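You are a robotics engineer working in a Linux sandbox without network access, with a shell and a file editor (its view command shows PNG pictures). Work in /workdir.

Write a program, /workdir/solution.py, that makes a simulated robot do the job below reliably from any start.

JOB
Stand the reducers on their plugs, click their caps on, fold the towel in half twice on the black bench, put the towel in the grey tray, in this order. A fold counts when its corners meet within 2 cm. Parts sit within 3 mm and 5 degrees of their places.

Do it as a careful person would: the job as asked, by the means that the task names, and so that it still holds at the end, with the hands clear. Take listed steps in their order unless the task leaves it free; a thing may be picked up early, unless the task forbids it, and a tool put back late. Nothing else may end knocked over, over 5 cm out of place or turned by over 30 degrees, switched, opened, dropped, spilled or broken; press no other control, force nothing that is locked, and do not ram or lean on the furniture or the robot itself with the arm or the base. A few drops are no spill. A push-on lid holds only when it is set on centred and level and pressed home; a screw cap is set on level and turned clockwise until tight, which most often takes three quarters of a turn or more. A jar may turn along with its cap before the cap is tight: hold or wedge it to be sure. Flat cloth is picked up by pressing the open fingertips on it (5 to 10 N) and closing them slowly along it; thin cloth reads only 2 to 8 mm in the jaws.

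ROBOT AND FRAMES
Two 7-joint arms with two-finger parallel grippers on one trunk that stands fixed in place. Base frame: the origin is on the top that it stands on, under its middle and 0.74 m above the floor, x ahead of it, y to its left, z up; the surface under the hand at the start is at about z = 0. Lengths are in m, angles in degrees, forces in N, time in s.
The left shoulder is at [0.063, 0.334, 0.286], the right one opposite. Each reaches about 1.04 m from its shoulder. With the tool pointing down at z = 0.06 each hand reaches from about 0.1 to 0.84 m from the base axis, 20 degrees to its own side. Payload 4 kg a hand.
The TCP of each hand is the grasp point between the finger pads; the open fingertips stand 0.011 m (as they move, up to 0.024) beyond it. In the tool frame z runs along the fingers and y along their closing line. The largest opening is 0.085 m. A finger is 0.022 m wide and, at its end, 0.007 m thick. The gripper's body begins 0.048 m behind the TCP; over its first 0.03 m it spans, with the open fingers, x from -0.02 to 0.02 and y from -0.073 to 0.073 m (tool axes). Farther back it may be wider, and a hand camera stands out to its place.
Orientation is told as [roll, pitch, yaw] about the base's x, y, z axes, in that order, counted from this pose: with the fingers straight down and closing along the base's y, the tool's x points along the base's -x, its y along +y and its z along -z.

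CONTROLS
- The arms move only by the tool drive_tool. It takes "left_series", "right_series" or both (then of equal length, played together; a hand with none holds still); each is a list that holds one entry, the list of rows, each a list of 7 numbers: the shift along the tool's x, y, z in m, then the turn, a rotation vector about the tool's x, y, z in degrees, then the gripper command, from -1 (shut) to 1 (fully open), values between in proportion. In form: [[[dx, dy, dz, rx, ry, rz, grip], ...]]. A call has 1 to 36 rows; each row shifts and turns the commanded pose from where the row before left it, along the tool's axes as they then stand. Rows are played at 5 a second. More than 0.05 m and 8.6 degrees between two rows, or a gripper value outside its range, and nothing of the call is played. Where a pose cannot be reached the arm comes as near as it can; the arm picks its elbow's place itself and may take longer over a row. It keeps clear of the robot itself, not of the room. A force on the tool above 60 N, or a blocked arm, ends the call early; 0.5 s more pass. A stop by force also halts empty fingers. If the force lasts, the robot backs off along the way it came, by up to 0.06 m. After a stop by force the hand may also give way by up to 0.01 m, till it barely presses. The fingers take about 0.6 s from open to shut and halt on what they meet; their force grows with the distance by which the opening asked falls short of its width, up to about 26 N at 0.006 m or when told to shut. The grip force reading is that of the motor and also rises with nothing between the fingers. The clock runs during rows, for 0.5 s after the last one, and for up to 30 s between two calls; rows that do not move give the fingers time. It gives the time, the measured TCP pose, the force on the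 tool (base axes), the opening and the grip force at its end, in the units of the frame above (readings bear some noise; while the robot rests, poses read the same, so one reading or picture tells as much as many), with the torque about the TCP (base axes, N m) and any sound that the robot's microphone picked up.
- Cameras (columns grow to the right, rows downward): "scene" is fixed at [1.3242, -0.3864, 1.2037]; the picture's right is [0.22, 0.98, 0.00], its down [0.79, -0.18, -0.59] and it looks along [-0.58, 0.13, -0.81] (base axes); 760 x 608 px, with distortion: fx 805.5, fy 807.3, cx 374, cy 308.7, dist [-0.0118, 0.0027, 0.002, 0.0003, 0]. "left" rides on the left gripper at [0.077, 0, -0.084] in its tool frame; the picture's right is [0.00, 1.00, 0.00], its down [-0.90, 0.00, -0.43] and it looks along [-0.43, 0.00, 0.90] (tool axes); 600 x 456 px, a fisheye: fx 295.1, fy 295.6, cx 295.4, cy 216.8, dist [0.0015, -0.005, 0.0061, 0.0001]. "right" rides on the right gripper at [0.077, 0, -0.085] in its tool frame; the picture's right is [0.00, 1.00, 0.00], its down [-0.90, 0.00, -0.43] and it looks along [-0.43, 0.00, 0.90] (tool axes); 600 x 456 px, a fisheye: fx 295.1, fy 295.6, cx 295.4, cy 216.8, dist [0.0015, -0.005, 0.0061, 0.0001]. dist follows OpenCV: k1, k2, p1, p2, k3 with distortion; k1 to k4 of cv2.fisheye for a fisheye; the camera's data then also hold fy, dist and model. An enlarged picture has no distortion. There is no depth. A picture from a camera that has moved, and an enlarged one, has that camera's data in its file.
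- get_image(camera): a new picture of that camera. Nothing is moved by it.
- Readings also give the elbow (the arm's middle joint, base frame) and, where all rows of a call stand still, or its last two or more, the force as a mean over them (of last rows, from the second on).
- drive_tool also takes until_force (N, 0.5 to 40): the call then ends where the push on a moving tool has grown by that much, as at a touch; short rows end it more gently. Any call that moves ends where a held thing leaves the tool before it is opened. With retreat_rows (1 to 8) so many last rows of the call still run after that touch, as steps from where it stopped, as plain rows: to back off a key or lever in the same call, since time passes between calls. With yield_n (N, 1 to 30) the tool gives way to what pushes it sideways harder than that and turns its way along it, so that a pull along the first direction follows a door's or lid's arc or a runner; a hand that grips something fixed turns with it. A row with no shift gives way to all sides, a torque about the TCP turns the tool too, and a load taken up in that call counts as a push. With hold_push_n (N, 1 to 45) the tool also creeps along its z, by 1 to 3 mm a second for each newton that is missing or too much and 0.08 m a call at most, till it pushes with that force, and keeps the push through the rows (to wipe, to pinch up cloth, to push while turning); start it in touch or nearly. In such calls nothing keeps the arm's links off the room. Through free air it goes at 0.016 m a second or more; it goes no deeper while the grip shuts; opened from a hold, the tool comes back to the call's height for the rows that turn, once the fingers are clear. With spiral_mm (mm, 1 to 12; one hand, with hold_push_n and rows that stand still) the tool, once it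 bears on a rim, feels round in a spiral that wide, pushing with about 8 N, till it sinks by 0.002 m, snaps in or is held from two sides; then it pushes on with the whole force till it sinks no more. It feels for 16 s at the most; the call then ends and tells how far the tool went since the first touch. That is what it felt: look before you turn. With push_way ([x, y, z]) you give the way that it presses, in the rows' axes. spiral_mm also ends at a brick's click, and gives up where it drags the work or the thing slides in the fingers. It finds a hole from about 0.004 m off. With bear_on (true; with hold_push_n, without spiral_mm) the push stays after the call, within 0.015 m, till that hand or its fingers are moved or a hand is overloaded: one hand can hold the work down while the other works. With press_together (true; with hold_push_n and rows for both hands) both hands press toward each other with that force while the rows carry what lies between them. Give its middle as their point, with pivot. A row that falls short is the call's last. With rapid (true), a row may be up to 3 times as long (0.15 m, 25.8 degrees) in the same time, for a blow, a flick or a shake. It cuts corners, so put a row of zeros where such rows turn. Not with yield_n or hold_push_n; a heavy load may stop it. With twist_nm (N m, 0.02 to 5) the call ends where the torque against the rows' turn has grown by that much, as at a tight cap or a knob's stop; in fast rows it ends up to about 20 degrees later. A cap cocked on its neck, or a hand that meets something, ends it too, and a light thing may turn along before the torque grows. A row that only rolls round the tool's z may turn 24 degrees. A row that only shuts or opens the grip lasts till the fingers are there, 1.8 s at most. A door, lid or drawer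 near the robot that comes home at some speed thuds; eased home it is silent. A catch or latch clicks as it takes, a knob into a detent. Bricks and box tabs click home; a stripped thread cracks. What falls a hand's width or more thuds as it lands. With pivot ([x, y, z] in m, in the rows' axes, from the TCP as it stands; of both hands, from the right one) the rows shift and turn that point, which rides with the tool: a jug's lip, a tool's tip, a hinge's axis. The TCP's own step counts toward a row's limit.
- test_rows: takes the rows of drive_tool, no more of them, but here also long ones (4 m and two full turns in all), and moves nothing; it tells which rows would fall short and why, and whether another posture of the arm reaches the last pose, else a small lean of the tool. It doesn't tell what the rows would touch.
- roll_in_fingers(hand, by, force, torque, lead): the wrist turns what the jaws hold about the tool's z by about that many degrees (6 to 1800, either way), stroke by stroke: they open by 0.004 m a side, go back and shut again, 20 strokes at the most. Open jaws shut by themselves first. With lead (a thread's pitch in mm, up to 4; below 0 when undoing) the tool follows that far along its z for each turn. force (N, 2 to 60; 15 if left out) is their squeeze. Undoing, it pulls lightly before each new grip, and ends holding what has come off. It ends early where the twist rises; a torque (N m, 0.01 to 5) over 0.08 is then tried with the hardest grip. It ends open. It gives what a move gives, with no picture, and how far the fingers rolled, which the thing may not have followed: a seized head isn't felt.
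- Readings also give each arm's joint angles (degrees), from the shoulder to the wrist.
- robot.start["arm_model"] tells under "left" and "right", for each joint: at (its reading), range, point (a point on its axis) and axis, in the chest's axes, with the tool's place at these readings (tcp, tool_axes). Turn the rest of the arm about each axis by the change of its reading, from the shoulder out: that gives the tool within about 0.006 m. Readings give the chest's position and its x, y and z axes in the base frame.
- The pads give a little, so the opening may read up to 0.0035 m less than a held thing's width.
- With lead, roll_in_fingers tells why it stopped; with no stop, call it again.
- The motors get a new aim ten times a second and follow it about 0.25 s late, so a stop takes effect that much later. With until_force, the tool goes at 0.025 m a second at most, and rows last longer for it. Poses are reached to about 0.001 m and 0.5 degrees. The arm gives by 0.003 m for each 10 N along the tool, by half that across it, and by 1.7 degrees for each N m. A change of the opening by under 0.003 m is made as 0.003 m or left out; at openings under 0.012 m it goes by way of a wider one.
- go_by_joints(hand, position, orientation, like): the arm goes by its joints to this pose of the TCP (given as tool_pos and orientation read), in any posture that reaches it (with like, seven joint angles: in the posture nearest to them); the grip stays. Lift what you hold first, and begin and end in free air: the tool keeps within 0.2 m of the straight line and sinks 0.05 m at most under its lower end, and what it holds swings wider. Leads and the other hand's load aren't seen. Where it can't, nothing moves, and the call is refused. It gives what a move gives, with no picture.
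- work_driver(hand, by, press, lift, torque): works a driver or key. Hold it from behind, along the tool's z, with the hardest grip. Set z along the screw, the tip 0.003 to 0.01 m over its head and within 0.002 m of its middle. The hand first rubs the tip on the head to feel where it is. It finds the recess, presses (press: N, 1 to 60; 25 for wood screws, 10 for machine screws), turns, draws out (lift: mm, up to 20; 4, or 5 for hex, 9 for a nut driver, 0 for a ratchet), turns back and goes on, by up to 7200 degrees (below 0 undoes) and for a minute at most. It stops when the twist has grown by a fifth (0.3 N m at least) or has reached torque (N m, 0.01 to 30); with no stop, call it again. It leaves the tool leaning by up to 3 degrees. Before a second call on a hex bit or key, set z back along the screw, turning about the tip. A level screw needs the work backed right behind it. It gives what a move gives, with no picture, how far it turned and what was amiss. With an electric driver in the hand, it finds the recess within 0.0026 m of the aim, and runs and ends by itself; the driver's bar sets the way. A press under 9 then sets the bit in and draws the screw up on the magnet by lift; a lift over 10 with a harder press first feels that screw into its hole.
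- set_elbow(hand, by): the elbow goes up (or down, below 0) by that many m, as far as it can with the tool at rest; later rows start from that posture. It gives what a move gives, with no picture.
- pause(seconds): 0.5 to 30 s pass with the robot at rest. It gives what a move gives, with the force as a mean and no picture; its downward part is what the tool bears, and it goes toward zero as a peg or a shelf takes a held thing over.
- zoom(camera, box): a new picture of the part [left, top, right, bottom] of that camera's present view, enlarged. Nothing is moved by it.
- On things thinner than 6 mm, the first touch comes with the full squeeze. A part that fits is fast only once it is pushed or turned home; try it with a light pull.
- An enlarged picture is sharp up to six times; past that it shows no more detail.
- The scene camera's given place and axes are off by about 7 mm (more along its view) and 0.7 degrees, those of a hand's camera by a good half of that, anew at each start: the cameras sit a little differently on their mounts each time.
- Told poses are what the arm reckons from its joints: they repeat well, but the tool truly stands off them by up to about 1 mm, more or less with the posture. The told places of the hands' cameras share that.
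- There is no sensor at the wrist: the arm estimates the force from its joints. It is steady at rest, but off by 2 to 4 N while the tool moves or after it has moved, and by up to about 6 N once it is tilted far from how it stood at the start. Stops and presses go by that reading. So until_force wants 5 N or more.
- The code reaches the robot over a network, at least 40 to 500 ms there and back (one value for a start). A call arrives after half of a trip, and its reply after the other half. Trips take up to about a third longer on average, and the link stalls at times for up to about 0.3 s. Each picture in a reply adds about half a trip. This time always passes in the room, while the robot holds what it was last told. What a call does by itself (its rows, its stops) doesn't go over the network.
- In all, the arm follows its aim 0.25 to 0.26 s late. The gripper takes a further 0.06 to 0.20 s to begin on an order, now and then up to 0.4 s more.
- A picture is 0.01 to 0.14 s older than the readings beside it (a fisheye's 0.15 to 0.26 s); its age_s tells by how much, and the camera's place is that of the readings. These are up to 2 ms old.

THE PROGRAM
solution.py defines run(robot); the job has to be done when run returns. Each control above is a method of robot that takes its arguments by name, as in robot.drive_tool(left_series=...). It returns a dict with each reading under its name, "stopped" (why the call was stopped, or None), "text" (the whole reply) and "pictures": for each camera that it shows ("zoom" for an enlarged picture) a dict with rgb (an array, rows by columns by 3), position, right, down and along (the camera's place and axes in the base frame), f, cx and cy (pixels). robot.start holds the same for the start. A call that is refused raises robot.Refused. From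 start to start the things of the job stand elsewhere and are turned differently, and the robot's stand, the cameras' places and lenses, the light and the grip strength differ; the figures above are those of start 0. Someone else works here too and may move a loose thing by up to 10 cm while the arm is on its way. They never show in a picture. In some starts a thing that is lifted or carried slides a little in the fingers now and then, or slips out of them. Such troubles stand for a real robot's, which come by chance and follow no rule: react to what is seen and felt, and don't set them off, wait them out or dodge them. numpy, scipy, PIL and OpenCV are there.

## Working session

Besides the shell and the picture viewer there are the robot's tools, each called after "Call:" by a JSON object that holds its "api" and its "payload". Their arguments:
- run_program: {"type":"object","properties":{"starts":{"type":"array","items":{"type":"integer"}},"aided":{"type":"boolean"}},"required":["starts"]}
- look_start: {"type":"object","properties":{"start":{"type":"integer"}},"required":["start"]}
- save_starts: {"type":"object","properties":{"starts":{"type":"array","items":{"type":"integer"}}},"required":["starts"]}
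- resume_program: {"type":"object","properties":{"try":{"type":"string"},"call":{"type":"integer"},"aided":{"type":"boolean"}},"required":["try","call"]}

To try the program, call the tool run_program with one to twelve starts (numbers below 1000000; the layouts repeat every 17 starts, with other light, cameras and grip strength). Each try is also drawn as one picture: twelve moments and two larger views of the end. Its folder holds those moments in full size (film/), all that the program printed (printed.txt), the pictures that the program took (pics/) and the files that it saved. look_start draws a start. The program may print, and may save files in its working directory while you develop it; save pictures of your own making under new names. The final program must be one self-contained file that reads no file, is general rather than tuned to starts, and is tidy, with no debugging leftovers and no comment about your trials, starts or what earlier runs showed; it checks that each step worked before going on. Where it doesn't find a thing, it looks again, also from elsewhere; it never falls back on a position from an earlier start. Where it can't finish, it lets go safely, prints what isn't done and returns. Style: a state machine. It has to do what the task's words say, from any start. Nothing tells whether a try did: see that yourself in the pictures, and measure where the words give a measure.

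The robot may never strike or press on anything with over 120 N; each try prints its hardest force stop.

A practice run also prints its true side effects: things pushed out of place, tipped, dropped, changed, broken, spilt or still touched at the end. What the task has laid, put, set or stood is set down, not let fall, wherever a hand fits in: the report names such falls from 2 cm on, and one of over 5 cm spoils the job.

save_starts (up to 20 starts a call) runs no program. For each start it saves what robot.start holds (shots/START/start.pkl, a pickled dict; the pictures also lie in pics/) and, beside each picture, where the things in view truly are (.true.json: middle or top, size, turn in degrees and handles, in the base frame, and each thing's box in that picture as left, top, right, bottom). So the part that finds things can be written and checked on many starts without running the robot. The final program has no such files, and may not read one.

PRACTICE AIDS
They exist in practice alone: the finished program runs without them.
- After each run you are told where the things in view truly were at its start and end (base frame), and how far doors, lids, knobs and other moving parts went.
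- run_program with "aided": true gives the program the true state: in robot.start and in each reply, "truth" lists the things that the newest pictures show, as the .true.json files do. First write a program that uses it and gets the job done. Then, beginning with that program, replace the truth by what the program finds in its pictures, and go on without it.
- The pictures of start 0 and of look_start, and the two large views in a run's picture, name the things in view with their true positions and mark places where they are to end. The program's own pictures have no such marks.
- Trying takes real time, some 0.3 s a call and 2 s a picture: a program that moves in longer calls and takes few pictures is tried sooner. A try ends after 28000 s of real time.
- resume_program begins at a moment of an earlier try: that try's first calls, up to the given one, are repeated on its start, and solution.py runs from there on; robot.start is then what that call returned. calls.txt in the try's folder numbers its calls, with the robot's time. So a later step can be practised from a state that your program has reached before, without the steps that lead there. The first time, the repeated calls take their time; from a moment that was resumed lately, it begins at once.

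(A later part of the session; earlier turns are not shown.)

```bash
cd /workdir/dev/src; cat 10_view.py 20_things.py | head -c 29000
```

```text
# ---------------------------------------------------------------- pictures

class View:
    """A picture, its camera and the colour measures that the finders work on."""

    def __init__(self, picture, camera, tool=None):
        self.camera = camera
        self.tool = tool
        self.rgb = picture["rgb"]
        self.told_place = np.array(picture["position"], float)
        u, _, vt = np.linalg.svd(np.array([picture[k] for k in ("right", "down", "along")], float))
        self.told_axes = u @ vt
        self.focal = np.array([picture["f"], picture.get("fy", picture["f"])])
        self.centre = np.array([picture["cx"], picture["cy"]])
        self.fisheye = picture.get("model") == "fisheye"
        self.dist = np.array(picture.get("dist", np.zeros(5)), float)
        self.mount(np.zeros(6))
        self.clear = self._clear_part()
        self._measure_colours()

    def mount(self, error):
        """Correct the told camera by a shift and a turn in its own axes."""
        self.place = self.told_place + error[:3] @ self.told_axes
        self.axes = cv2.Rodrigues(np.array(error[3:], float))[0].T @ self.told_axes
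        return self

    def _bent(self, q):
        """Where the lens puts the camera-frame directions q, in focal lengths."""
        k = self.dist
        if self.fisheye:
            radius = np.hypot(q[..., 0], q[..., 1]) + 1e-12
            angle = np.arctan2(radius, q[..., 2])
            bend = np.polyval([k[3], k[2], k[1], k[0], 1], np.minimum(angle, 1.4) ** 2)
            return q[..., :2] * (angle * bend / radius)[..., None]
        depth = np.maximum(q[..., 2], 1e-3)
        x, y = q[..., 0] / depth, q[..., 1] / depth
        r2 = np.minimum(x * x + y * y, 3.0)
        bend = np.polyval([k[4], k[1], k[0], 1], r2)
        return np.stack([x * bend + 2 * k[2] * x * y + k[3] * (r2 + 2 * x * x),
                         y * bend + k[2] * (r2 + 2 * y * y) + 2 * k[3] * x * y], -1)

    def project(self, points):
        return self._bent((np.asarray(points, float) - self.place) @ self.axes.T) * self.focal + self.centre

    def rays(self, pixels):
        wanted = (np.asarray(pixels, float) - self.centre) / self.focal
        guess = wanted
        for _ in range(4):
            if self.fisheye:
                angle = norm(guess)
                q = at_height(unit(guess) * np.sin(angle)[..., None], np.cos(angle))
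            else:
                q = at_height(guess, 1.0)
            guess = guess + wanted - self._bent(q)
        return unit(q) @ self.axes

    def on_level(self, pixels, z):
        """Where the rays of these pixels meet the level z."""
        rays = self.rays(pixels)
        return (self.place + rays * ((z - self.place[2]) / np.minimum(rays[..., 2], -0.02))[..., None])[..., :2]

    def read(self, image, pixels, outside=0.0):
        """The image's values at these pixels."""
        pixels = np.asarray(pixels, float)
        flat = pixels.reshape(-1, 2).T[::-1]
        return ndimage.map_coordinates(image, flat, output=np.float32, order=1, cval=outside).reshape(pixels.shape[:-1])

    def shows(self, points):
        return self.read(self.clear, self.project(points)) > 0.99

    def pixel_size(self, point):
        return norm(point - self.place) / self.focal[0]

    def _clear_part(self):
        """Ones where the picture shows the room, zeros at its border and on the camera's own hand."""
        clear = np.zeros(self.rgb.shape[:2], np.uint8)
        clear[3:-3, 3:-3] = 1
        if self.fisheye:
            rows, columns = np.indices(clear.shape)
            clear[np.hypot(columns - self.centre[0], rows - self.centre[1]) > 1.03 * self.focal[0]] = 0
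        if self.tool is not None:
            place, axes, width = self.tool
            gap, tip = width / 2, tip_reach(width)
            pad = [(gap - 0.002, tip + 0.003), (gap + 0.010, tip + 0.003), (gap + 0.016, tip - 0.04), (gap - 0.002, tip - 0.04)]
            link = [(gap - 0.001, tip - 0.042), (gap + 0.03, tip - 0.036), (gap / 2 + 0.055, -0.08), (gap / 2, -0.075)]
            palm = [(0.0, -0.06), (0.03, -0.06), (0.06, -0.12), (0.0, -0.12)]
            for sign, (outline, half) in itertools.product((-1, 1), ((pad, 0.014), (link, 0.02), (palm, 0.022))):
                corners = np.array([(x, sign * y, z) for y, z in outline for x in (-half, half)])
                hull = cv2.convexHull(self.project(place + corners @ axes.T).round().astype(np.int32))
                cv2.fillConvexPoly(clear, hull, 0)
        return clear

    def _measure_colours(self):
        """Brightness and four colour measures, free of the picture's colour cast."""
        rgb = cv2.GaussianBlur(self.rgb.astype(np.float32), (0, 0), 0.6) + 6
        some = rgb[::4, ::4][self.clear[::4, ::4] > 0]
        some = some[(some.min(1) > 35) & (some.max(1) < 250)]
        shares = some / some.mean(1, keepdims=True)
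        grey = np.ones(3)
        for spread in (0.2, 0.1, 0.05):
            near = shares[norm(shares - grey) < spread]
            grey = np.median(near, 0) if len(near) > 50 else grey
        r, g, b = np.moveaxis(rgb / grey.astype(np.float32), -1, 0)
        self.bright = (r + g + b) / 3
        level = self.bright + 15
        self.colours = {"red": (r - g - np.maximum(g - b, 0)) / level,
                        "yellow": (np.minimum(r, g) - b - np.abs(r - g) / 2) / level,
                        "green": (g - np.maximum(r, b - 0.3 * np.maximum(b - r, 0))) / level,
                        "blue": (b - np.maximum(r, 2 * g - b)) / level,
                        "pale": (r - b) / level,
                        "bright": np.log(level)}


class Plan:
    """A grid on the bench, on which pictures are laid out as seen from above."""

    def __init__(self, low, high, step):
        self.low, self.step = np.array(low, float), step
        self.places = grid(np.arange(low[0], high[0], step), np.arange(low[1], high[1], step))

    @classmethod
    def around(cls, middle, half, step):
        return cls(np.array(middle[:2]) - half, np.array(middle[:2]) + half, step)

    def lay(self, view, z, *images):
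        pixels = view.project(at_height(self.places, z)).astype(np.float32)
        return [cv2.remap(np.asarray(image, np.float32), pixels, None, cv2.INTER_LINEAR) for image in images]

    def place(self, cells):
        return self.low + np.asarray(cells, float) * self.step

    def cell(self, places):
        return (np.asarray(places, float)[..., :2] - self.low) / self.step

    def read(self, image, places, outside=0.0):
        cells = self.cell(places)
        values = ndimage.map_coordinates(image, cells.reshape(-1, 2).T, output=np.float32, order=1, cval=outside)
        return values.reshape(cells.shape[:-1])

    def peaks(self, score, least, apart):
        size = 2 * int(apart / self.step) + 1
        tops = (score >= cv2.dilate(score, np.ones((size, size), np.uint8))) & (score > least)
        return sorted(((float(score[tuple(c)]), self.place(c)) for c in np.argwhere(tops)), key=lambda peak: -peak[0])

    def ring_match(self, image, valid, radius, sign, soft):
        """For every cell, the share of a circle round it along which the image has an edge.

        The sign is 1 for a rise outward, -1 for a fall and 0 for either; soft is the
        slope per cell that counts as half an edge.
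        """
        slopes = [cv2.Sobel(image, cv2.CV_32F, dx, dy, scale=0.125) for dx, dy in ((0, 1), (1, 0))]
        size = np.hypot(*slopes)
        gx, gy = (slope * (valid > 0.99) / (size + soft) for slope in slopes)
        reach = int(radius / self.step) + 3
        offsets = grid(*[np.arange(-reach, reach + 1.0)] * 2)
        weight = np.exp(-0.5 * ((norm(offsets) - radius / self.step) / 0.7) ** 2)
        nx, ny = np.moveaxis(unit(offsets), -1, 0)
        if sign:
            terms = ((gx, sign * nx), (gy, sign * ny))
        else:
            scale = 1 / np.maximum(np.hypot(gx, gy), 1e-6)
            terms = (((gx * gx - gy * gy) * scale, nx * nx - ny * ny), (2 * gx * gy * scale, 2 * nx * ny))
        return sum(cv2.filter2D(part.astype(np.float32), -1, kernel * weight / weight.sum()) for part, kernel in terms)


@dataclass
class Edges:
    """Points of a model's outline, and the edges that a picture shows beside them."""
    view: View
    points: np.ndarray
    normals: np.ndarray
    pixels: np.ndarray
    sought: int

    def misses(self, points):
        """Pixels by which the model's points miss their edges when they stand at these places."""
        return np.sum((self.view.project(points) - self.pixels) * self.normals, -1)


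def find_edges(view, measure, sign, points, places, normals, reach):
    """Seek an edge of a colour measure within reach pixels of each model point, along its normal."""
    steps = np.arange(-reach - 1.5, reach + 1.6, 0.5)
    start = view.project(places)
    line = start[:, None] + normals[:, None] * steps[:, None]
    visible = view.read(view.clear, line).min(1) > 0.99
    slope = ndimage.gaussian_filter1d(view.read(view.colours[measure], line), 1.3, axis=1, order=1)
    slope = slope * sign if sign else np.abs(slope)
    best = 2 + (slope * np.exp(-0.5 * (steps / (1.2 * reach)) ** 2))[:, 2:-2].argmax(1)
    before, top, after = (slope[np.arange(len(best)), best + k] for k in (-1, 0, 1))
    offset = steps[best] + np.clip(0.25 * (before - after) / np.minimum(before - 2 * top + after, -1e-9), -0.5, 0.5)
    good = visible & (top > 0.012) & (np.abs(offset) < reach)
    return Edges(view, points[good], normals[good], (start + normals * offset[:, None])[good], int(visible.sum()))


def round_outline(view, circles, foot, axes):
    """Points and normals of the outline of a round body, given by (radius, height) circles."""
    points = np.concatenate([at_height(radius * ring(96), height) for radius, height in circles])
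    normals = ring(40)
    return points[np.argmax(view.project(foot + points @ axes.T) @ normals.T, 0)], normals


def fit_edges(edges, placed, guess, spread):
    """The parameters that lay the outlines on their edges, and the share of the outlines that then fits.

    placed(parameters, points) tells where model points stand; spread is how far each
    parameter is expected to lie from the guess.
    """
    guess, spread = np.asarray(guess, float), np.asarray(spread, float)

    def misses(parameters):
        return np.concatenate([e.misses(placed(parameters, e.points)) for e in edges])

    steps = least_squares(lambda s: np.r_[misses(guess + s * spread), 0.5 * s], np.zeros(len(guess)),
                          loss="soft_l1", f_scale=0.4, max_nfev=20).x
    found = guess + steps * spread
    return found, np.sum(np.abs(misses(found)) < 1.2) / max(sum(e.sought for e in edges), 30)


# ---------------------------------------------------------------- the rigid things

@dataclass(frozen=True)
class Kind:
    """A round thing. Each outline is a colour measure, its sign outward, and (radius, height) circles."""
    name: str
    size: str
    radius: float
    height: float
    grip_width: float
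    grip_height: float
    outlines: tuple
    colour: str = ""


def reducer_kind(size, foot, top, bore, height):
    outlines = (("bright", 0, ((top, height),)), ("bright", 1, ((bore, height),)), ("bright", -1, ((foot, 0.003),)))
    return Kind(f"{size} reducer", size, foot, height, 2 * top, height - 0.016, outlines)


def cap_kind(size, colour, radius):
    outlines = ((colour, -1, ((radius, 0.0), (radius, 0.0115))),)
    return Kind(f"{colour} cap", size, radius, 0.012, 2 * radius, 0.002, outlines, colour)


def plug_kind(size, radius):
    outlines = (("pale", -1, ((radius, 0.0), (radius, 0.0085), (radius - 0.0028, 0.012))),)
    return Kind(f"{size} plug", size, radius, 0.012, 0.0, 0.0, outlines)


REDUCERS = {"large": reducer_kind("large", 0.0275, 0.0198, 0.0118, 0.045),
            "small": reducer_kind("small", 0.020, 0.0148, 0.0078, 0.040)}
CAPS = {"large": cap_kind("large", "red", 0.023), "small": cap_kind("small", "yellow", 0.0182)}
PLUGS = {"large": plug_kind("large", 0.0195), "small": plug_kind("small", 0.0115)}
PLATE_TOP = 0.012
PLATE_HALF = np.array([0.114, 0.070])
SEATS = [(size, np.array([x, y])) for size, y in (("large", -0.036), ("small", 0.036)) for x in (-0.075, 0.0, 0.075)]
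LEAFLET_HALF = np.array([0.21, 0.0965])
LEAFLET_SLOPE = np.array([-0.134, 0.265])
BENCH_PART = ((0.0, -1.1), (1.1, 0.35))


@dataclass(eq=False)
class Part:
    kind: Kind
    place: np.ndarray
    score: float = 0.0
    level: float = 0.0


def on_bench(pose, local):
    """Plane points of a thing that stands at [x, y, yaw], in the base frame."""
    pose, local = np.asarray(pose, float), np.asarray(local, float)
    ahead = heading(pose[..., 2])
    return pose[..., :2] + local[..., :1] * ahead + local[..., 1:2] * across(ahead)


def in_frame(pose, places):
    """Base-frame places in the frame of a thing that stands at [x, y, yaw]."""
    offset, ahead = np.asarray(places, float)[..., :2] - pose[:2], heading(pose[2])
    return np.stack([offset @ ahead, offset @ across(ahead)], -1)


def kind_edges(view, kind, foot, reach, axes=np.eye(3), outlines=None):
    """The edges of a round thing whose foot is about at this place."""
    found = []
    for measure, sign, circles in outlines or kind.outlines:
        points, normals = round_outline(view, circles, foot, axes)
        if kind in REDUCERS.values() and circles[0][1] < kind.height / 2:
            eye = (view.place - foot) @ axes
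            hidden = np.zeros(len(points), bool)
            for radius, height in ((kind.grip_width / 2, kind.height), (0.8 * kind.radius, 0.016)):
                crossing = points + (eye - points) * (height - points[:, 2:]) / (eye[2] - points[:, 2:])
                hidden |= norm(crossing[:, :2]) < radius + 0.002
            points, normals = points[~hidden], normals[~hidden]
        if len(points):
            found.append(find_edges(view, measure, sign, points, foot + points @ axes.T, normals, reach))
    return found


def measure_upright(view, kind, place, level=0.0, doubt=0.004):
    """The exact place of an upright round thing that stands near this one, and how well it fits."""
    fit = 0.0
    for reach in (max(doubt / view.pixel_size(at_height(place, level)), 2.5), 2.5, 2.0):
        edges = kind_edges(view, kind, at_height(place, level), reach)
        place, fit = fit_edges(edges, lambda xy, points: points + at_height(xy, level), place, [0.01, 0.01])
    return place, fit


def upright_score(view, plan, kind, level=0.0):
    """For each cell, how much the picture looks as if such a thing stood there."""
    blur = max(0.6, 0.4 * plan.step / view.pixel_size(at_height(plan.places.mean((0, 1)), 0.0)))
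    scores = []
    for measure, sign, circles in kind.outlines:
        radius, height = np.mean(circles, 0)
        image, valid = plan.lay(view, level + height, cv2.GaussianBlur(view.colours[measure], (0, 0), blur), view.clear)
        scores.append(np.maximum(plan.ring_match(image, valid, radius, sign, 0.02), 0.0))
    return np.prod(scores, 0) ** (1 / len(scores))


def find_parts(view, plan, level=0.0):
    """The upright reducers and caps that the picture shows on this level."""
    found = []
    for kind in (*REDUCERS.values(), *CAPS.values()):
        for score, place in plan.peaks(upright_score(view, plan, kind, level), 0.4, 0.015)[:8]:
            if kind.colour:
                inside = view.read(view.colours[kind.colour], view.project(at_height(place + 0.6 * kind.radius * ring(8), level + 0.008)))
                if np.median(inside) < 0.12:
                    continue
            place, fit = measure_upright(view, kind, place, level, doubt=0.003)
            if score * fit > 0.4:
                found.append(Part(kind, place, score * fit, level))
    kept = []
    for part in sorted(found, key=lambda p: -p.score):
        if all(norm(part.place - other.place) > 0.03 for other in kept):
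            kept.append(part)
    return kept


def seat_place(plate, index):
    return on_bench(plate, SEATS[index][1])


def find_plate(view):
    """[x, y, yaw] of the blue plate, from its six plugs, or None."""
    plan = Plan(*BENCH_PART, 0.002)
    matches = {size: cv2.GaussianBlur(upright_score(view, plan, kind, PLATE_TOP), (0, 0), 1.0) for size, kind in PLUGS.items()}
    blue = plan.lay(view, PLATE_TOP, view.colours["blue"])[0]
    between = np.array([(x, y) for x in (-0.04, 0.04) for y in (-0.05, 0.0, 0.05)])
    best, plate = 0.25, None
    for _, middle in plan.peaks(matches["large"], 0.2, 0.02)[:30]:
        yaws = np.arange(0.0, 360.0, 1.5)
        poses = np.c_[middle - SEATS[1][1][1] * across(heading(yaws)), yaws]
        score = np.mean([plan.read(matches[size], on_bench(poses, local)) for size, local in SEATS], 0)
        score *= np.mean(plan.read(blue, on_bench(poses[:, None], between)) > 0.08, 1)
        if score.max() > best:
            best, plate = score.max(), poses[score.argmax()]
    return plate


def plug_edges(view, plate, reach, seats=range(len(SEATS))):
    """The edges of the bare plugs, with their model points in the plate's frame."""
    axes = Rotation.from_euler("z", plate[2], degrees=True).as_matrix()
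    found = []
    for index in seats:
        size, local = SEATS[index]
        edges = kind_edges(view, PLUGS[size], at_height(seat_place(plate, index), PLATE_TOP), reach, axes)[0]
        edges.points = edges.points + at_height(local, PLATE_TOP)
        found.append(edges)
    return found


def on_plate(plate, points):
    return at_height(on_bench(plate, points), points[:, 2])


def measure_plate(view, plate, seats=range(len(SEATS))):
    fit = 0.0
    for reach in (5.0, 3.0, 2.0):
        plate, fit = fit_edges(plug_edges(view, plate, reach, seats), on_plate, plate, [0.01, 0.01, 2.0])
    return plate, fit


def calibrate_on_plate(views, plates):
    """The error of a hand camera's mount, the plate's pose and the fit, from views of the plugs from several sides."""
    spread = np.array([0.004] * 3 + [0.008] * 3 + [0.01, 0.01, 1.0])
    guess, steps = np.r_[np.zeros(6), plates[-1]], np.zeros(9)

    def misses(steps):
        values = guess + steps * spread
        for view in views:
            view.mount(values[:6])
        return np.concatenate([e.misses(on_plate(values[6:], e.points)) for e in edges] + [3 * steps])

    for reach in (7.0, 3.0, 2.0):
        edges = [e for view, plate in zip(views, plates) for e in plug_edges(view, plate, reach)]
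        steps = least_squares(misses, steps, loss="soft_l1", f_scale=0.6).x
        fit = np.sum(np.abs(misses(steps)) < 1.2) / sum(e.sought for e in edges)
        values = guess + steps * spread
        plates = [values[6:]] * len(views)
    return values[:6], values[6:], fit


def calibrate_on_parts(view, seen, known):
    """The error of a camera's mount, from where its picture shows things whose places are known."""
    def middles(parts):
        return np.array([at_height(p.place, 0.7 * p.kind.height) for p in parts])

    offsets = [k.place - s.place for s in seen for k in known if s.kind == k.kind and norm(k.place - s.place) < 0.07]
    if len(offsets) < 3:
        return None
    shift = max(offsets, key=lambda o: sum(norm(o - other) < 0.012 for other in offsets))
    pairs = [(s, k) for s in seen for k in known if s.kind == k.kind and norm(k.place - s.place - shift) < 0.02]
    if len(pairs) < 3:
        return None
    pixels = view.project(middles([s for s, _ in pairs]))
    points = middles([k for _, k in pairs])
    spread = np.array([0.004] * 3 + [0.008] * 3) * (1 if view.fisheye else 2)
    steps = least_squares(lambda s: np.r_[(view.mount(s * spread).project(points) - pixels).ravel(), 0.5 * s],
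                          np.zeros(6), loss="soft_l1", f_scale=0.7).x
    return steps * spread


def measure_held(view, kind, foot):
    """Where the foot of a held part is, by how much the part has swung about the closing line, and the fit."""
    axes = view.tool[1]

    def swung(angle):
        return Rotation.from_rotvec(axes[:, 1] * angle, degrees=True).as_matrix()

    def placed(values, points):
        return foot + kind.height * UP + values[:3] + (points - kind.height * UP) @ swung(values[3]).T

    def refine(guess, spread):
        values, fit = guess, 0.0
        for reach in (6.0, 4.0, 2.5, 2.0):
            edges = kind_edges(view, kind, placed(values, np.zeros(3)), reach, swung(values[3]))
            values, fit = fit_edges(edges, placed, guess, spread)
        return values, fit

    values, fit = refine(np.zeros(4), [0.003, 0.003, 0.0001, 0.1] if kind.colour else [0.003, 0.003, 0.001, 3.0])
    if fit < (0.42 if kind.colour else 0.6):
        slides = [0.004 * axes[:, 0], -0.004 * axes[:, 0], -0.004 * UP, -0.009 * UP]
        others = [refine(np.r_[slide, 0.0], [0.003, 0.003, 0.001, 3.0]) for slide in slides]
        values, fit = max([(values, fit)] + others, key=lambda found: found[1] - 20 * norm(found[0][:3]))
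    return placed(values, np.zeros(3)), values[3], fit


def leaflet_points(leaflet, along, up):
    """Points of the leaflet's face, by their distance along its foot and their share of its height."""
    local = np.stack([along, -LEAFLET_HALF[1] - LEAFLET_SLOPE[0] * up], -1)
    places = on_bench(leaflet, local)
    return at_height(places, LEAFLET_SLOPE[1] * up)


def find_leaflet(view):
    """[x, y, yaw] of the standing leaflet, from its light sheet and its dark blue panel, and how well it fits."""
    bench = np.percentile(view.colours["bright"][view.clear > 0], 25)
    paper = np.clip((view.colours["bright"] - bench - 0.15) / 0.25, 0, 1) * (np.abs(view.colours["pale"]) < 0.2)
    panel = np.clip(view.colours["blue"] / 0.15, 0, 1)
    spots = np.clip(np.maximum(view.colours["red"], view.colours["yellow"]) / 0.2, 0, 1)
    marks = [(paper, grid(np.linspace(-0.195, 0.195, 9), [0.035, 0.5]), 1.0),
             (paper, grid([-0.2, -0.1, 0.04, 0.2], [0.1, 0.25, 0.4]), 1.0),
             (paper, grid(np.linspace(-0.195, 0.195, 9), [-0.04]), -1.0),
             (panel, grid([0.062, 0.102, 0.146, 0.187], [0.1, 0.21, 0.355]), 1.5),
             (spots, grid([0.081, 0.124, 0.167], [0.14, 0.29]), 1.0)]

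    def score(poses, blur):
        total = 0.0
        for image, where, weight in marks:
            where = where.reshape(-1, 2)
            pixels = view.project(leaflet_points(poses[:, None], where[:, 0], where[:, 1]))
            total = total + weight * view.read(cv2.GaussianBlur(image.astype(np.float32), (0, 0), blur), pixels).mean(1)
        return total

    poses = grid(np.arange(-0.2, 0.8, 0.016), np.arange(-1.0, 0.0, 0.016), np.arange(30.0, 200.0, 6.0)).reshape(-1, 3)
    first = view.read(cv2.GaussianBlur(panel, (0, 0), 5), view.project(leaflet_points(poses, np.array(0.124), np.array(0.22))))
    poses = poses[first > 0.15]
    if not len(poses):
        return None, 0.0
    near = grid(*[np.linspace(-0.012, 0.012, 7)] * 2, np.linspace(-4, 4, 7)).reshape(-1, 3)
    poses = (poses[np.argsort(-score(poses, 3.0))[:12], None] + near).reshape(-1, 3)
    scores = score(poses, 1.0)
    return poses[scores.argmax()], float(scores.max())
```

```bash
cd /workdir; cat dev/summ.py; cat dev/lib.py; for s in 103 106 110 105 112; do echo == $s; grep -h -E "short|TROUBLE" runs/082_start$s/dbg.txt | cut -c1-420; done
```

```text
import sys,glob,re,numpy as np
for R in sorted(glob.glob('/workdir/runs/%s_*'%sys.argv[1]),key=lambda r:int(r.split('start')[-1])):
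    try: L=open(R+'/dbg.txt').read().split('\n')
    except: continue
    print('#####',R.split('/')[-1]); out=''; on=False
    for l in L:
        if l.startswith('== study'): on=True
        if l.startswith('TROUBLE'): out+=' !!'+l[8:75].strip()+'!!'
        if not on: continue
        if l.startswith('== '):
            w=l.split()
            if w[1]=='study': print(out) if out.strip() else 0; out='%5s'%w[2]
            else: out+=' >'+w[1].replace('lay_by_','')
        elif '[survey]' in l:
            c=np.array([float(x) for x in re.findall(r'-?\d+\.\d+',l.split('sides')[0])]).reshape(4,3); s=np.linalg.norm(c-np.roll(c,-1,0),axis=1)*1e3
            out+=' z'+','.join('%.0f'%(z*1e3) for z in c[:,2])+' s'+','.join('%.0f'%v for v in s)
            if s.max()<60: out+=' MAX'+l.split('MAX')[1]
        elif l.startswith('  outline'): w=l.split(); out+=' #%s a%.2f'%(w[1],float(w[3]))+(' hid' if w[5]!='0' else '')
        elif l.startswith('  shape'):
            v=[float(x) for x in re.findall(r'-?\d+\.\d+',l)]
            if max(map(abs,v[:4]))<30: out+=' [%s: %s sk%.0f st%.0f bl %s]'%(l.split()[1],','.join('%.0f'%x for x in v[:4]),v[4],v[5],','.join('%.0f'%x for x in v[6:10]))
        elif l.startswith('  pinched'): out+=' p'+'/'.join('%.1f'%float(x) for x in re.findall(r'\d+\.\d+',l))
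    print(out)
    try: print(open(R+'/printed.txt').read()[-400:].strip()) if open(R+'/printed.txt').read().strip() else 0
    except: pass
import glob,os,pickle,json,time,sys
from PIL import Image
for _f in sorted(glob.glob('/workdir/dev/src/*.py')): exec(compile(open(_f).read(),_f,'exec'))
def start(n): return pickle.load(open(f'/workdir/shots/{n}/start.pkl','rb'))
def truth(n):
    T=[]
    for c in ('scene','right','left'):
        for t in json.load(open(f'/workdir/shots/{n}/pics/000_{c}.true.json'))['things']:
            if not any(u['name']==t['name'] and u.get('centre')==t.get('centre') for u in T): T.append(t)
    return T
def sview(s,c):
    tool=None if c=='scene' else (np.array(s[c+'_tool_pos']),Rotation.from_euler('xyz',s[c+'_orientation'],degrees=True).as_matrix()@TOOL_DOWN,s[c+'_width'])
    return View(s['pictures'][c],c,tool)
def loadpic(path):
    d = json.load(open(path[:-4] + '.json')); d['rgb'] = np.array(Image.open(path).convert('RGB')); return d
CAMAX=np.array([[0,1,0],[-.903,0,-.43],[-.43,0,.903]])
def fview(path,width=0.085,mount=None):
    p=loadpic(path); c=path[:-4].split('_')[-1]; tool=None
    if c in HANDS:
        M=np.array([p['right'],p['down'],p['along']]); R=M.T@CAMAX; tool=(np.array(p['position'])-R@[.077,0,-.0845],R,width)
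    v=View(p,c,tool)
    return v.mount(mount) if mount is not None else v
def sheet(ims,cols,out='/workdir/view/t.png',scale=1):
    ims=[np.dstack([i]*3) if i.ndim==2 else i for i in ims]
    h=max(i.shape[0] for i in ims); w=max(i.shape[1] for i in ims); rows=(len(ims)+cols-1)//cols
    W=np.zeros((rows*h,cols*w,3),np.uint8)
    for k,i in enumerate(ims): W[k//cols*h:k//cols*h+i.shape[0],k%cols*w:k%cols*w+i.shape[1]]=np.clip(i,0,255)
    if scale!=1: W=cv2.resize(W,None,fx=scale,fy=scale,interpolation=cv2.INTER_AREA)
    Image.fromarray(W).save(out)
== 103
TROUBLE fit the load has left the fingers stopped in row 5 (right hand): the held thing left the tool; the commanded pose is now the measured one  
  short left [0.007 0.097 0.086 16.6 0.300 0.000] None time: 611.3
== 106
  short left [-0.000 0.134 0.172 -81.8 23.2 0.296] None time: 823.5
== 110
  short left [0.002 0.060 0.070 7.6 0.100 0.000] None time: 1159.1
== 105
TROUBLE fetch the yellow cap is no longer where it was None   snap    
TROUBLE lay_by_edge the arms don't get where the towel is to go stopped in row 17 (right hand): the held thing left the tool; the commanded pose is now the measured one                                                             
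== 112
TROUBLE lay_by_edge the arms don't get where the towel is to go None                                                             
```

```bash
cd /workdir; for s in 103 106 110; do echo == $s; grep -h -B4 -A14 -E "  short" runs/082_start$s/dbg.txt | cut -c1-260 | head -24; done; for s in 105 112; do echo == $s;  grep -h -B9 -A1 "arms don't" runs/082_start$s/dbg.txt | cut -c1-260; done
```

```text
== 103
  outline 8 area 1.004 hidden 0 [[[0.528 0.026] 0.173] [[0.283 -0.393] 0.653] [[0.174 -0.131] 1.3] [[0.640 -0.241] 1.4]]
  shape 0 sides [-5.3 5.6 5.2 -4.1] skew -5.6 stray 4.4 blunt [0.630 6.5 3.9 8.4] [[0.287 -0.394] [0.645 -0.245] [0.528 0.030] [0.165 -0.132]]
== fold 604 (1004)
  fold [7.1 9.3] [0.351 -0.061 0.024 114.0 0.000 0.000] [0.462 -0.309 0.024 114.0 0.000 0.000]
  short left [0.007 0.097 0.086 16.6 0.300 0.000] None time: 611.3
left_tool_pos: [0.3575, 0.0358, 0.18]
left_orientation: [0.0, 0.3, 130.6]
left_force: [-1.1, 0.1, -0.7]
left_wrist_torque: [0.08, -0.07, 0.02]
left_width: 0.0443
left_grip_force: 0.2
left_joint angles: [175.5, -51.6, 94.1, 104.9, 53.4, 77.4, -45.5]
left_elbow: [0.3859, 0.344, 0.5518]
lef
== 106
    [held] [[0.483 -0.094 0.019] [0.323 -0.273 0.001] [0.469 -0.537 0.018] [0.280 -0.394 0.001]] sides [0.241 0.302 0.238 0.363] diag [0.443 0.128] open 0.560 top 0.023 MAX 443 443
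  outline 17 area 0.573 hidden 0 [[[0.272 -0.380] 3.4] [[0.492 -0.550] 3.7] [[0.284 -0.415] 4.4] [[0.507 -0.086] 4.9]]
  neighbour [0.272 -0.380] 0.284 doubt 4.1 strain 44.7 lay 29.6 1.0
  neighbour [0.272 -0.380] 0.284 doubt 4.1 strain 42.0 lay 29.6 1.0
  short left [-0.000 0.134 0.172 -81.8 23.2 0.296] None time: 823.5
left_tool_pos: [0.2837, -0.2429, 0.2719]
left_orientation: [-0.3, 11.2, -177.8]
left_force: [0.9, -0.5, -1.7]
left_wrist_torque: [0.18, -0.07, 0.05]
left_width: 0.0449
left_grip_force: 0.0
left_joint angles: [62.9, 45.6, -29.1, 49.9, 31.6, 88.1, -87.4]
left_elbow: [0.2021, 0.0668, 0.582]
== 110
  outline 19 area 1.005 hidden 0 [[[0.691 -0.055] 0.966] [[0.429 -0.347] 0.972] [[0.223 -0.143] 2.3] [[0.481 0.121] 3.7]]
  shape 0 sides [3.3 1.0 -1.6 2.9] skew 4.2 stray 5.3 blunt [6.2 5.5 18.0 9.1] [[0.431 -0.353] [0.696 -0.058] [0.478 0.139] [0.215 -0.150]]
== fold 1152 (1623)
  fold [6.9 9.5] [0.354 -0.013 0.024 137.4 0.000 0.000] [0.555 -0.198 0.024 137.4 0.000 0.000]
  short left [0.002 0.060 0.070 7.6 0.100 0.000] None time: 1159.1
left_tool_pos: [0.3567, 0.0469, 0.1638]
left_orientation: [0.0, 0.1, 145.0]
left_force: [1.3, -1.0, 0.8]
left_wrist_torque: [0.07, 0.39, 0.02]
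left_width: 0.0441
left_grip_force: 0.0
left_joint angles: [5.9, 35.6, -57.2, 104.7, 34.8, 59.2, -42.0]
left_elbow: [0.3003, 0.3131, 0.6309]
lef
== 105
  pinched [left] [2.1 0.000]
    [pinch] [[0.340 -0.498 0.001] [0.412 -0.416 0.001] [0.375 -0.152 0.014] [0.183 -0.178 0.003]] sides [0.109 0.267 0.194 0.356] diag [0.348 0.330] open 0.590 top 0.031 MAX 356 356
    [pinch] [[0.340 -0.498 0.001] [0.412 -0.416 0.001] [0.375 -0.152 0.014] [0.183 -0.178 0.003]] sides [0.109 0.267 0.194 0.356] diag [0.348 0.330] open 0.590 top 0.031 MAX 356 356
  pressed r [0.328 -0.502 0.023 229.1 0.100 0.400] [-2.1 0.400 3.9]
  pinched [right] [1.6]
    [pinch] [[0.338 -0.501 0.003] [0.413 -0.416 0.001] [0.375 -0.152 0.014] [0.182 -0.180 0.003]] sides [0.113 0.267 0.195 0.357] diag [0.351 0.330] open 0.590 top 0.029 MAX 357 357
  lay 13.3 [0.340 -0.480 -82.3] 0.343
  via [0.344 -0.321 0.240 79.8 0.343] [0]
  carried [0.320 -0.241 0.267 44.8 0.344] miss [23.6 -84.0 -29.4 37.0 0.623] [2.1 0.800] stopped in row 17 (right hand): the held thing left the tool; the commanded pose is now the measured one
TROUBLE lay_by_edge the arms don't get where the towel is to go stopped in row 17 (right hand): the held thing left the tool; the commanded pose is now the measured one                                                             
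== put_down 688 (1200)
== 112
  unmoved? left 1.5 19.6 38
  unmoved? right -0.270 22.4 45
  pressed l [0.413 0.059 0.025 188.9 -0.000 -0.300] [-0.500 -1.0 3.9] r [0.639 -0.102 0.024 267.6 0.100 0.000] [0.000 -0.300 1.5]
  pinched [left right] [9.1 2.1]
    [pinch] [[0.616 -0.107 0.023] [0.412 0.031 0.001] [0.188 -0.172 0.008] [0.377 -0.350 0.001]] sides [0.247 0.302 0.260 0.342] diag [0.433 0.383] open 0.900 top 0.025 MAX 433 433
    [pinch] [[0.616 -0.107 0.023] [0.412 0.031 0.001] [0.188 -0.172 0.008] [0.377 -0.350 0.001]] sides [0.247 0.302 0.260 0.342] diag [0.433 0.383] open 0.900 top 0.025 MAX 433 433
  lay 2.4 [0.568 0.003 45.2] 0.244
  via [0.516 -0.029 0.319 144.5 0.244] [0]
  carried [0.508 -0.040 0.322 138.3 0.243] miss [239.7 258.4 -74.1 3.2 -1.2] [9.1 2.1] None
TROUBLE lay_by_edge the arms don't get where the towel is to go None                                                             
== put_down 928 (1889)
```

```bash
cd /workdir; python3 dev/summ.py 082 | cut -c1-230 | head -120
```

```text
##### 082_start102
  427 z10,1,23,1 s90,103,133,188 #1 a0.28 >edge >take_heap p2.8 >diagonal #2 a0.64 hid p2.8 >neighbour #3 a0.57 p1.6
  530 z1,1,7,1 s191,343,222,364 #4 a0.83 >edge p1.6/2.8
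  579 z1,16,21,1 s283,374,216,360 #5 a0.97 [0: -5,-0,3,1 sk-1 st32 bl 3,47,4,9] >edge p2.0/2.0
  620 z5,24,1,2 s272,341,288,338 #6 a0.93 >edge p1.2/2.4
  663 z12,1,6,1 s282,383,281,380 #7 a1.01 [0: 2,4,0,2 sk-0 st4 bl 18,7,13,5] >smooth
  706 z8,1,1,1 s289,392,287,389 #8 a1.02 [0: 3,3,4,3 sk-1 st3 bl 10,4,8,6] >fold p2.4/2.8
  764 z12,1,1,8 s288,10,291,6 #9 a0.51 [1: 5,2,4,-1 sk1 st3 bl 3,10,-2,1] >fold p2.8 p2.4 p2.8 p2.4 p4.0
  893 z12,3,5,4 s26,3,32,19 MAX 32 32 #10 a0.27 [2: -6,7,13,1 sk-11 st3 bl 1,7,7,12] >edge >take_heap p2.4 >diagonal #11 a0.47 p2.4 >neighbour #12 a0.67 p1.6
  998 z8,1,15,5 s267,368,280,380 #13 a0.99 [0: -2,-6,2,2 sk11 st5 bl 16,2,16,4] >smooth
 1043 z7,1,14,5 s284,376,282,386 #14 a1.00 [0: -1,-6,-1,4 sk11 st4 bl 14,2,8,1] >edge p2.4/1.6
 1094 z21,1,1,3 s269,350,286,378 #15 a0.99 [0: 4,-2,-18,4 sk15 st7 bl 14,7,12,1] >smooth
 1139 z5,1,1,4 s287,351,285,389 #16 a1.00 [0: 10,2,-17,3 sk20 st6 bl 14,8,7,7] >edge p2.0/2.0
 1181 z1,18,6,27 s285,344,260,332 #17 a0.91 >edge p1.6/2.0
 1224 z1,18,6,1 s267,382,259,350 #18 a0.98 [0: -18,6,7,-1 sk-25 st18 bl 5,44,6,13] >edge p1.6/2.4
 1276 z1,17,14,1 s285,378,266,371 #19 a0.99 [0: -4,-0,2,4 sk4 st16 bl 8,24,1,7] >smooth
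 1320 z1,17,9,-21 s286,386,281,378 #20 a1.00 [0: -9,3,6,4 sk12 st15 bl 6,22,3,5] >edge p1.6/2.0
 1363 z1,20,9,13 s275,381,286,378 #21 a1.00 [0: -10,4,6,0 sk-4 st5 bl 8,9,2,12] >smooth
 1406 z1,17,8,10 s284,388,292,390 #22 a1.02 [0: 0,4,4,2 sk2 st2 bl 6,4,1,4] >fold p2.4/2.4
 1450 z5,1,10,11 s293,10,290,12 #23 a0.51 [1: 2,4,5,2 sk-3 st1 bl 4,-1,4,3] >fold p4.0 p4.8
 1509 z7,5,1,15 s2,7,15,9 MAX 15 6 #24 a0.26 [2: -4,0,-1,0 sk-2 st3 bl -1,1,2,6] >stow p4.0
 1556 z13,10,5,19 s4,9,26,20 MAX 26 22 #25 a0.26 [2: 2,3,0,-5 sk-12 st7 bl 3,10,4,2] >finish
##### 082_start103
 !!fit the load has left the fingers stopped in row 5 (right hand): th!!
  382 z1,1,33,1 s97,54,193,190 #1 a0.23 >edge >take_heap p1.9 >diagonal #2 a0.43 hid p1.5 >neighbour #3 a0.52 p2.5
  466 z3,1,11,1 s127,364,282,385 #4 a0.54 >edge >take_heap p1.9 >diagonal #5 a0.50 hid p1.9 >neighbour #6 a0.55 p1.5
  559 z16,1,5,1 s272,384,290,380 #7 a0.99 [0: -9,7,6,-7 sk-6 st6 bl 2,8,4,15] >smooth
  599 z11,1,4,1 s284,391,292,386 #8 a1.00 [0: -5,6,5,-4 sk-6 st4 bl 1,6,4,8] >fold
File "solution.py", line 1078, in travel
    self.ease(stuck)
    ~~~~~~~~~^^^^^^^
  File "solution.py", line 1085, in ease
    steps = shifted(np.tile(body.pose(hand), (18, 1)), 0.04 * grid([-1, 0, 1], [-1, 0, 1], [0, 0.6]).reshape(-1, 3))
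  File "solution.py", line 95, in shifted
    pose[..., :len(by)] += by
ValueError: operands could not be broadcast together with shapes (18,6) (18,3) (18,6)
##### 082_start104
 !!fetch the large reducer is no longer where it was None!!
  396 z4,1,32,1 s81,101,129,206 #1 a0.26 >edge >take_heap p4.0 >diagonal #2 a0.50 hid p2.0 >neighbour #3 a0.48 p2.0
  497 z4,1,33,2 s269,340,285,376 #4 a0.55 >edge p2.0/2.0
  546 z5,16,1,1 s282,377,288,386 #5 a1.01 [0: -0,-1,4,2 sk1 st3 bl 6,8,2,12] >smooth
  594 z4,14,1,1 s291,387,291,392 #6 a1.01 [0: 1,-1,4,2 sk3 st4 bl 5,-0,2,7] >fold p2.7/2.4
  645 z12,16,5,8 s291,20,293,14 #7 a0.52 [1: 12,0,1,6 sk7 st3 bl 12,4,4,-0] >fold p3.2 p3.6
  715 z1,18,10,1 s20,28,10,18 MAX 33 29 #8 a0.27 [2: 7,17,-4,5 sk-3 st5 bl 7,14,-0,12] >edge >take_heap p0.0 p1.6 >diagonal !!lay_by_diagonal the towel has slipped out of the fingers stopped in!! >put_down
  749 z3,23,1,1 s21,30,50,64 #9 a0.22 >edge >take_heap p2.0 >diagonal #10 a0.49 p1.2 !!lay_by_diagonal the towel has slipped out of the fingers stopped in!! >put_down
"solution.py", line 1880, in put_down
    room.ease(keeper)
    ~~~~~~~~~^^^^^^^^
  File "solution.py", line 1085, in ease
    steps = shifted(np.tile(body.pose(hand), (18, 1)), 0.04 * grid([-1, 0, 1], [-1, 0, 1], [0, 0.6]).reshape(-1, 3))
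  File "solution.py", line 95, in shifted
    pose[..., :len(by)] += by
ValueError: operands could not be broadcast together with shapes (18,6) (18,3) (18,6)
##### 082_start105
 !!fetch the yellow cap is no longer where it was None   snap!!
  409 z5,1,43,1 s98,67,151,189 #1 a0.23 >edge >take_heap p2.3 >diagonal #2 a0.39 hid p0.0 p2.3 >neighbour #3 a0.83 >diagonal #4 a0.51 hid p2.9 >neighbour #5 a0.42 >diagonal #6 a0.51 hid p2.9 >neighbour #7 a0.54 p2.1
  634 z2,1,1,3 s116,293,223,369 #8 a0.62 >edge p2.1/0.0 p1.6 !!lay_by_edge the arms don't get where the towel is to go stopped in!! >put_down
"solution.py", line 1880, in put_down
    room.ease(keeper)
    ~~~~~~~~~^^^^^^^^
  File "solution.py", line 1085, in ease
    steps = shifted(np.tile(body.pose(hand), (18, 1)), 0.04 * grid([-1, 0, 1], [-1, 0, 1], [0, 0.6]).reshape(-1, 3))
  File "solution.py", line 95, in shifted
    pose[..., :len(by)] += by
ValueError: operands could not be broadcast together with shapes (18,6) (18,3) (18,6)
##### 082_start106
  349 z8,1,39,4 s98,111,144,206 #1 a0.23 >edge >take_heap p12.2 >diagonal #2 a0.44 hid p3.1 >neighbour #3 a0.47 hid >diagonal #4 a0.40 p2.4 >neighbour #5 a0.43 p2.0
  498 z13,22,1,2 s45,357,217,244 #6 a0.54 >edge >take_heap p2.0 >diagonal #7 a0.51 p2.0 >neighbour #8 a0.52 p3.1
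  597 z24,1,1,1 s228,342,218,279 #9 a0.51 >edge >take_heap p2.4 >diagonal #10 a0.38 hid p2.4 >neighbour #11 a0.60 >diagonal #12 a0.59 hid p0.0 p3.7 >neighbour #13 a0.60 >diagonal #14 a0.49 hid p2.0 >neighbour #15 a0.54 >diagonal #
File "solution.py", line 1078, in travel
    self.ease(stuck)
    ~~~~~~~~~^^^^^^^
  File "solution.py", line 1085, in ease
    steps = shifted(np.tile(body.pose(hand), (18, 1)), 0.04 * grid([-1, 0, 1], [-1, 0, 1], [0, 0.6]).reshape(-1, 3))
  File "solution.py", line 95, in shifted
    pose[..., :len(by)] += by
ValueError: operands could not be broadcast together with shapes (18,6) (18,3) (18,6)
##### 082_start107
  389 z8,1,39,2 s93,94,129,181 #1 a0.27 >edge >take_heap p2.7 >diagonal #2 a0.59 hid p0.0 p1.7 !!lay_by_diagonal the towel has slipped out of the fingers None   sna!! >put_down
"solution.py", line 1880, in put_down
    room.ease(keeper)
    ~~~~~~~~~^^^^^^^^
  File "solution.py", line 1085, in ease
    steps = shifted(np.tile(body.pose(hand), (18, 1)), 0.04 * grid([-1, 0, 1], [-1, 0, 1], [0, 0.6]).reshape(-1, 3))
  File "solution.py", line 95, in shifted
    pose[..., :len(by)] += by
ValueError: operands could not be broadcast together with shapes (18,6) (18,3) (18,6)
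##### 082_start108
  383 z10,1,23,1 s90,103,133,187 #1 a0.28 >edge >take_heap p3.1 >diagonal #2 a0.53 hid p2.4 >neighbour #3 a0.94 p2.9
  472 z2,2,2,1 s286,394,283,364 #4 a0.99 [0: -2,2,1,-2 sk0 st11 bl 17,12,4,6] >smooth
  514 z1,2,2,1 s288,390,290,383 #5 a1.00 [0: 6,2,-6,1 sk6 st3 bl 9,10,4,6] >fold p2.9/2.4
  562 z2,1,3,4 s290,7,293,5 #6 a0.51 [1: 6,0,2,2 sk5 st4 bl 8,3,2,-3] >fold p3.1 p2.9 p2.9 p3.1 p3.6
  677 z5,2,1,7 s10,4,10,6 MAX 12 11 #7 a0.26 [2: 2,-1,-1,4 sk12 st2 bl 5,5,2,1] >stow p3.6
  714 z12,6,5,11 s9,7,14,16 MAX 16 16 #8 a0.26 [2: 8,4,-5,-8 sk3 st3 bl 4,7,2,-2] >finish
##### 082_start109
  409 z8,1,35,1 s93,75,165,195 #1 a0.24 >edge >take_heap p2.4 >diagonal #2 a0.59 p1.9 >neighbour #3 a0.49 p2.4
  512 z4,1,1,1 s290,365,203,397 #4 a0.93 >edge p3.2/0.0 p0.8
  578 z1,1,5,1 s171,356,13,195 #5 a0.41 >take_heap p2.9 >diagonal #6 a0.43 p2.4 >neighbour #7 a0.45 >diagonal #8 a0.40 p0.0 p0.8 !!lay_by_diagonal the towel has slipped out of the fingers stopped in!! >put_down
"solution.py", line 1880, in put_down
    room.ease(keeper)
    ~~~~~~~~~^^^^^^^^
  File "solution.py", line 1085, in ease
    steps = shifted(np.tile(body.pose(hand), (18, 1)), 0.04 * grid([-1, 0, 1], [-1, 0, 1], [0, 0.6]).reshape(-1, 3))
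  File "solution.py", line 95, in shifted
    pose[..., :len(by)] += by
ValueError: operands could not be broadcast together with shapes (18,6) (18,3) (18,6)
##### 082_start110
  405 z10,1,23,1 s90,103,133,188 #1 a0.27 >edge >take_heap p3.2 >diagonal #2 a0.69 hid p2.1 >neighbour #3 a0.55 p1.5
  498 z1,1,1,5 s287,364,258,393 #4 a0.99 [0: 2,3,-5,-1 sk-3 st11 bl 5,10,32,7] >smooth
  539 z1,1,1,6 s292,373,263,396 #5 a1.00 [0: 5,1,-2,0 sk-4 st11 bl 4,6,30,2] >edge p2.1/2.1
  580 z1,1,1,12 s290,361,274,373 #6 a1.00 [0: -6,5,3,1 sk5 st10 bl 10,6,26,4] >smooth
  624 z1,1,1,10 s294,360,265,388 #7 a1.00 [0: 3,1,-1,3 sk3 st6 bl 6,7,21,3] >edge p2.1/2.1
  668 z6,3,18,2 s283,312,280,271 #8 a0.86 >edge p2.5/0.0 p1.5
  724 z3,1,14,1 s291,293,271,338 #9 a0.91 >edge p2.5/2.9
  769 z6,2,20,1 s291,302,266,328 #10 a0.91 >edge p2.9/2.5
  811 z6,7,14,1 s291,294,266,331 #11 a0.90 >edge p2.1/2.5
  854 z3,12,9,16 s283,319,249,378 #12 a0.94 [0: -24,-4,-2,0 sk18 st10 bl 22,12,9,11] >smooth
  891 z2,4,1,14 s291,350,276,386 #13 a1.00 [0: 1,2,0,1 sk-5 st12 bl 20,10,6,7] >edge p2.1/2.1
  932 z1,4,1,17 s283,353,277,372 #14 a0.99 [0: -9,3,1,2 sk-1 st14 bl 9,8,21,9] >smooth
  980 z1,2,1,13 s289,352,276,390 #15 a1.00 [0: 8,-1,-1,3 sk-1 st17 bl 8,7,17,9] >edge p1.5/2.1
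```

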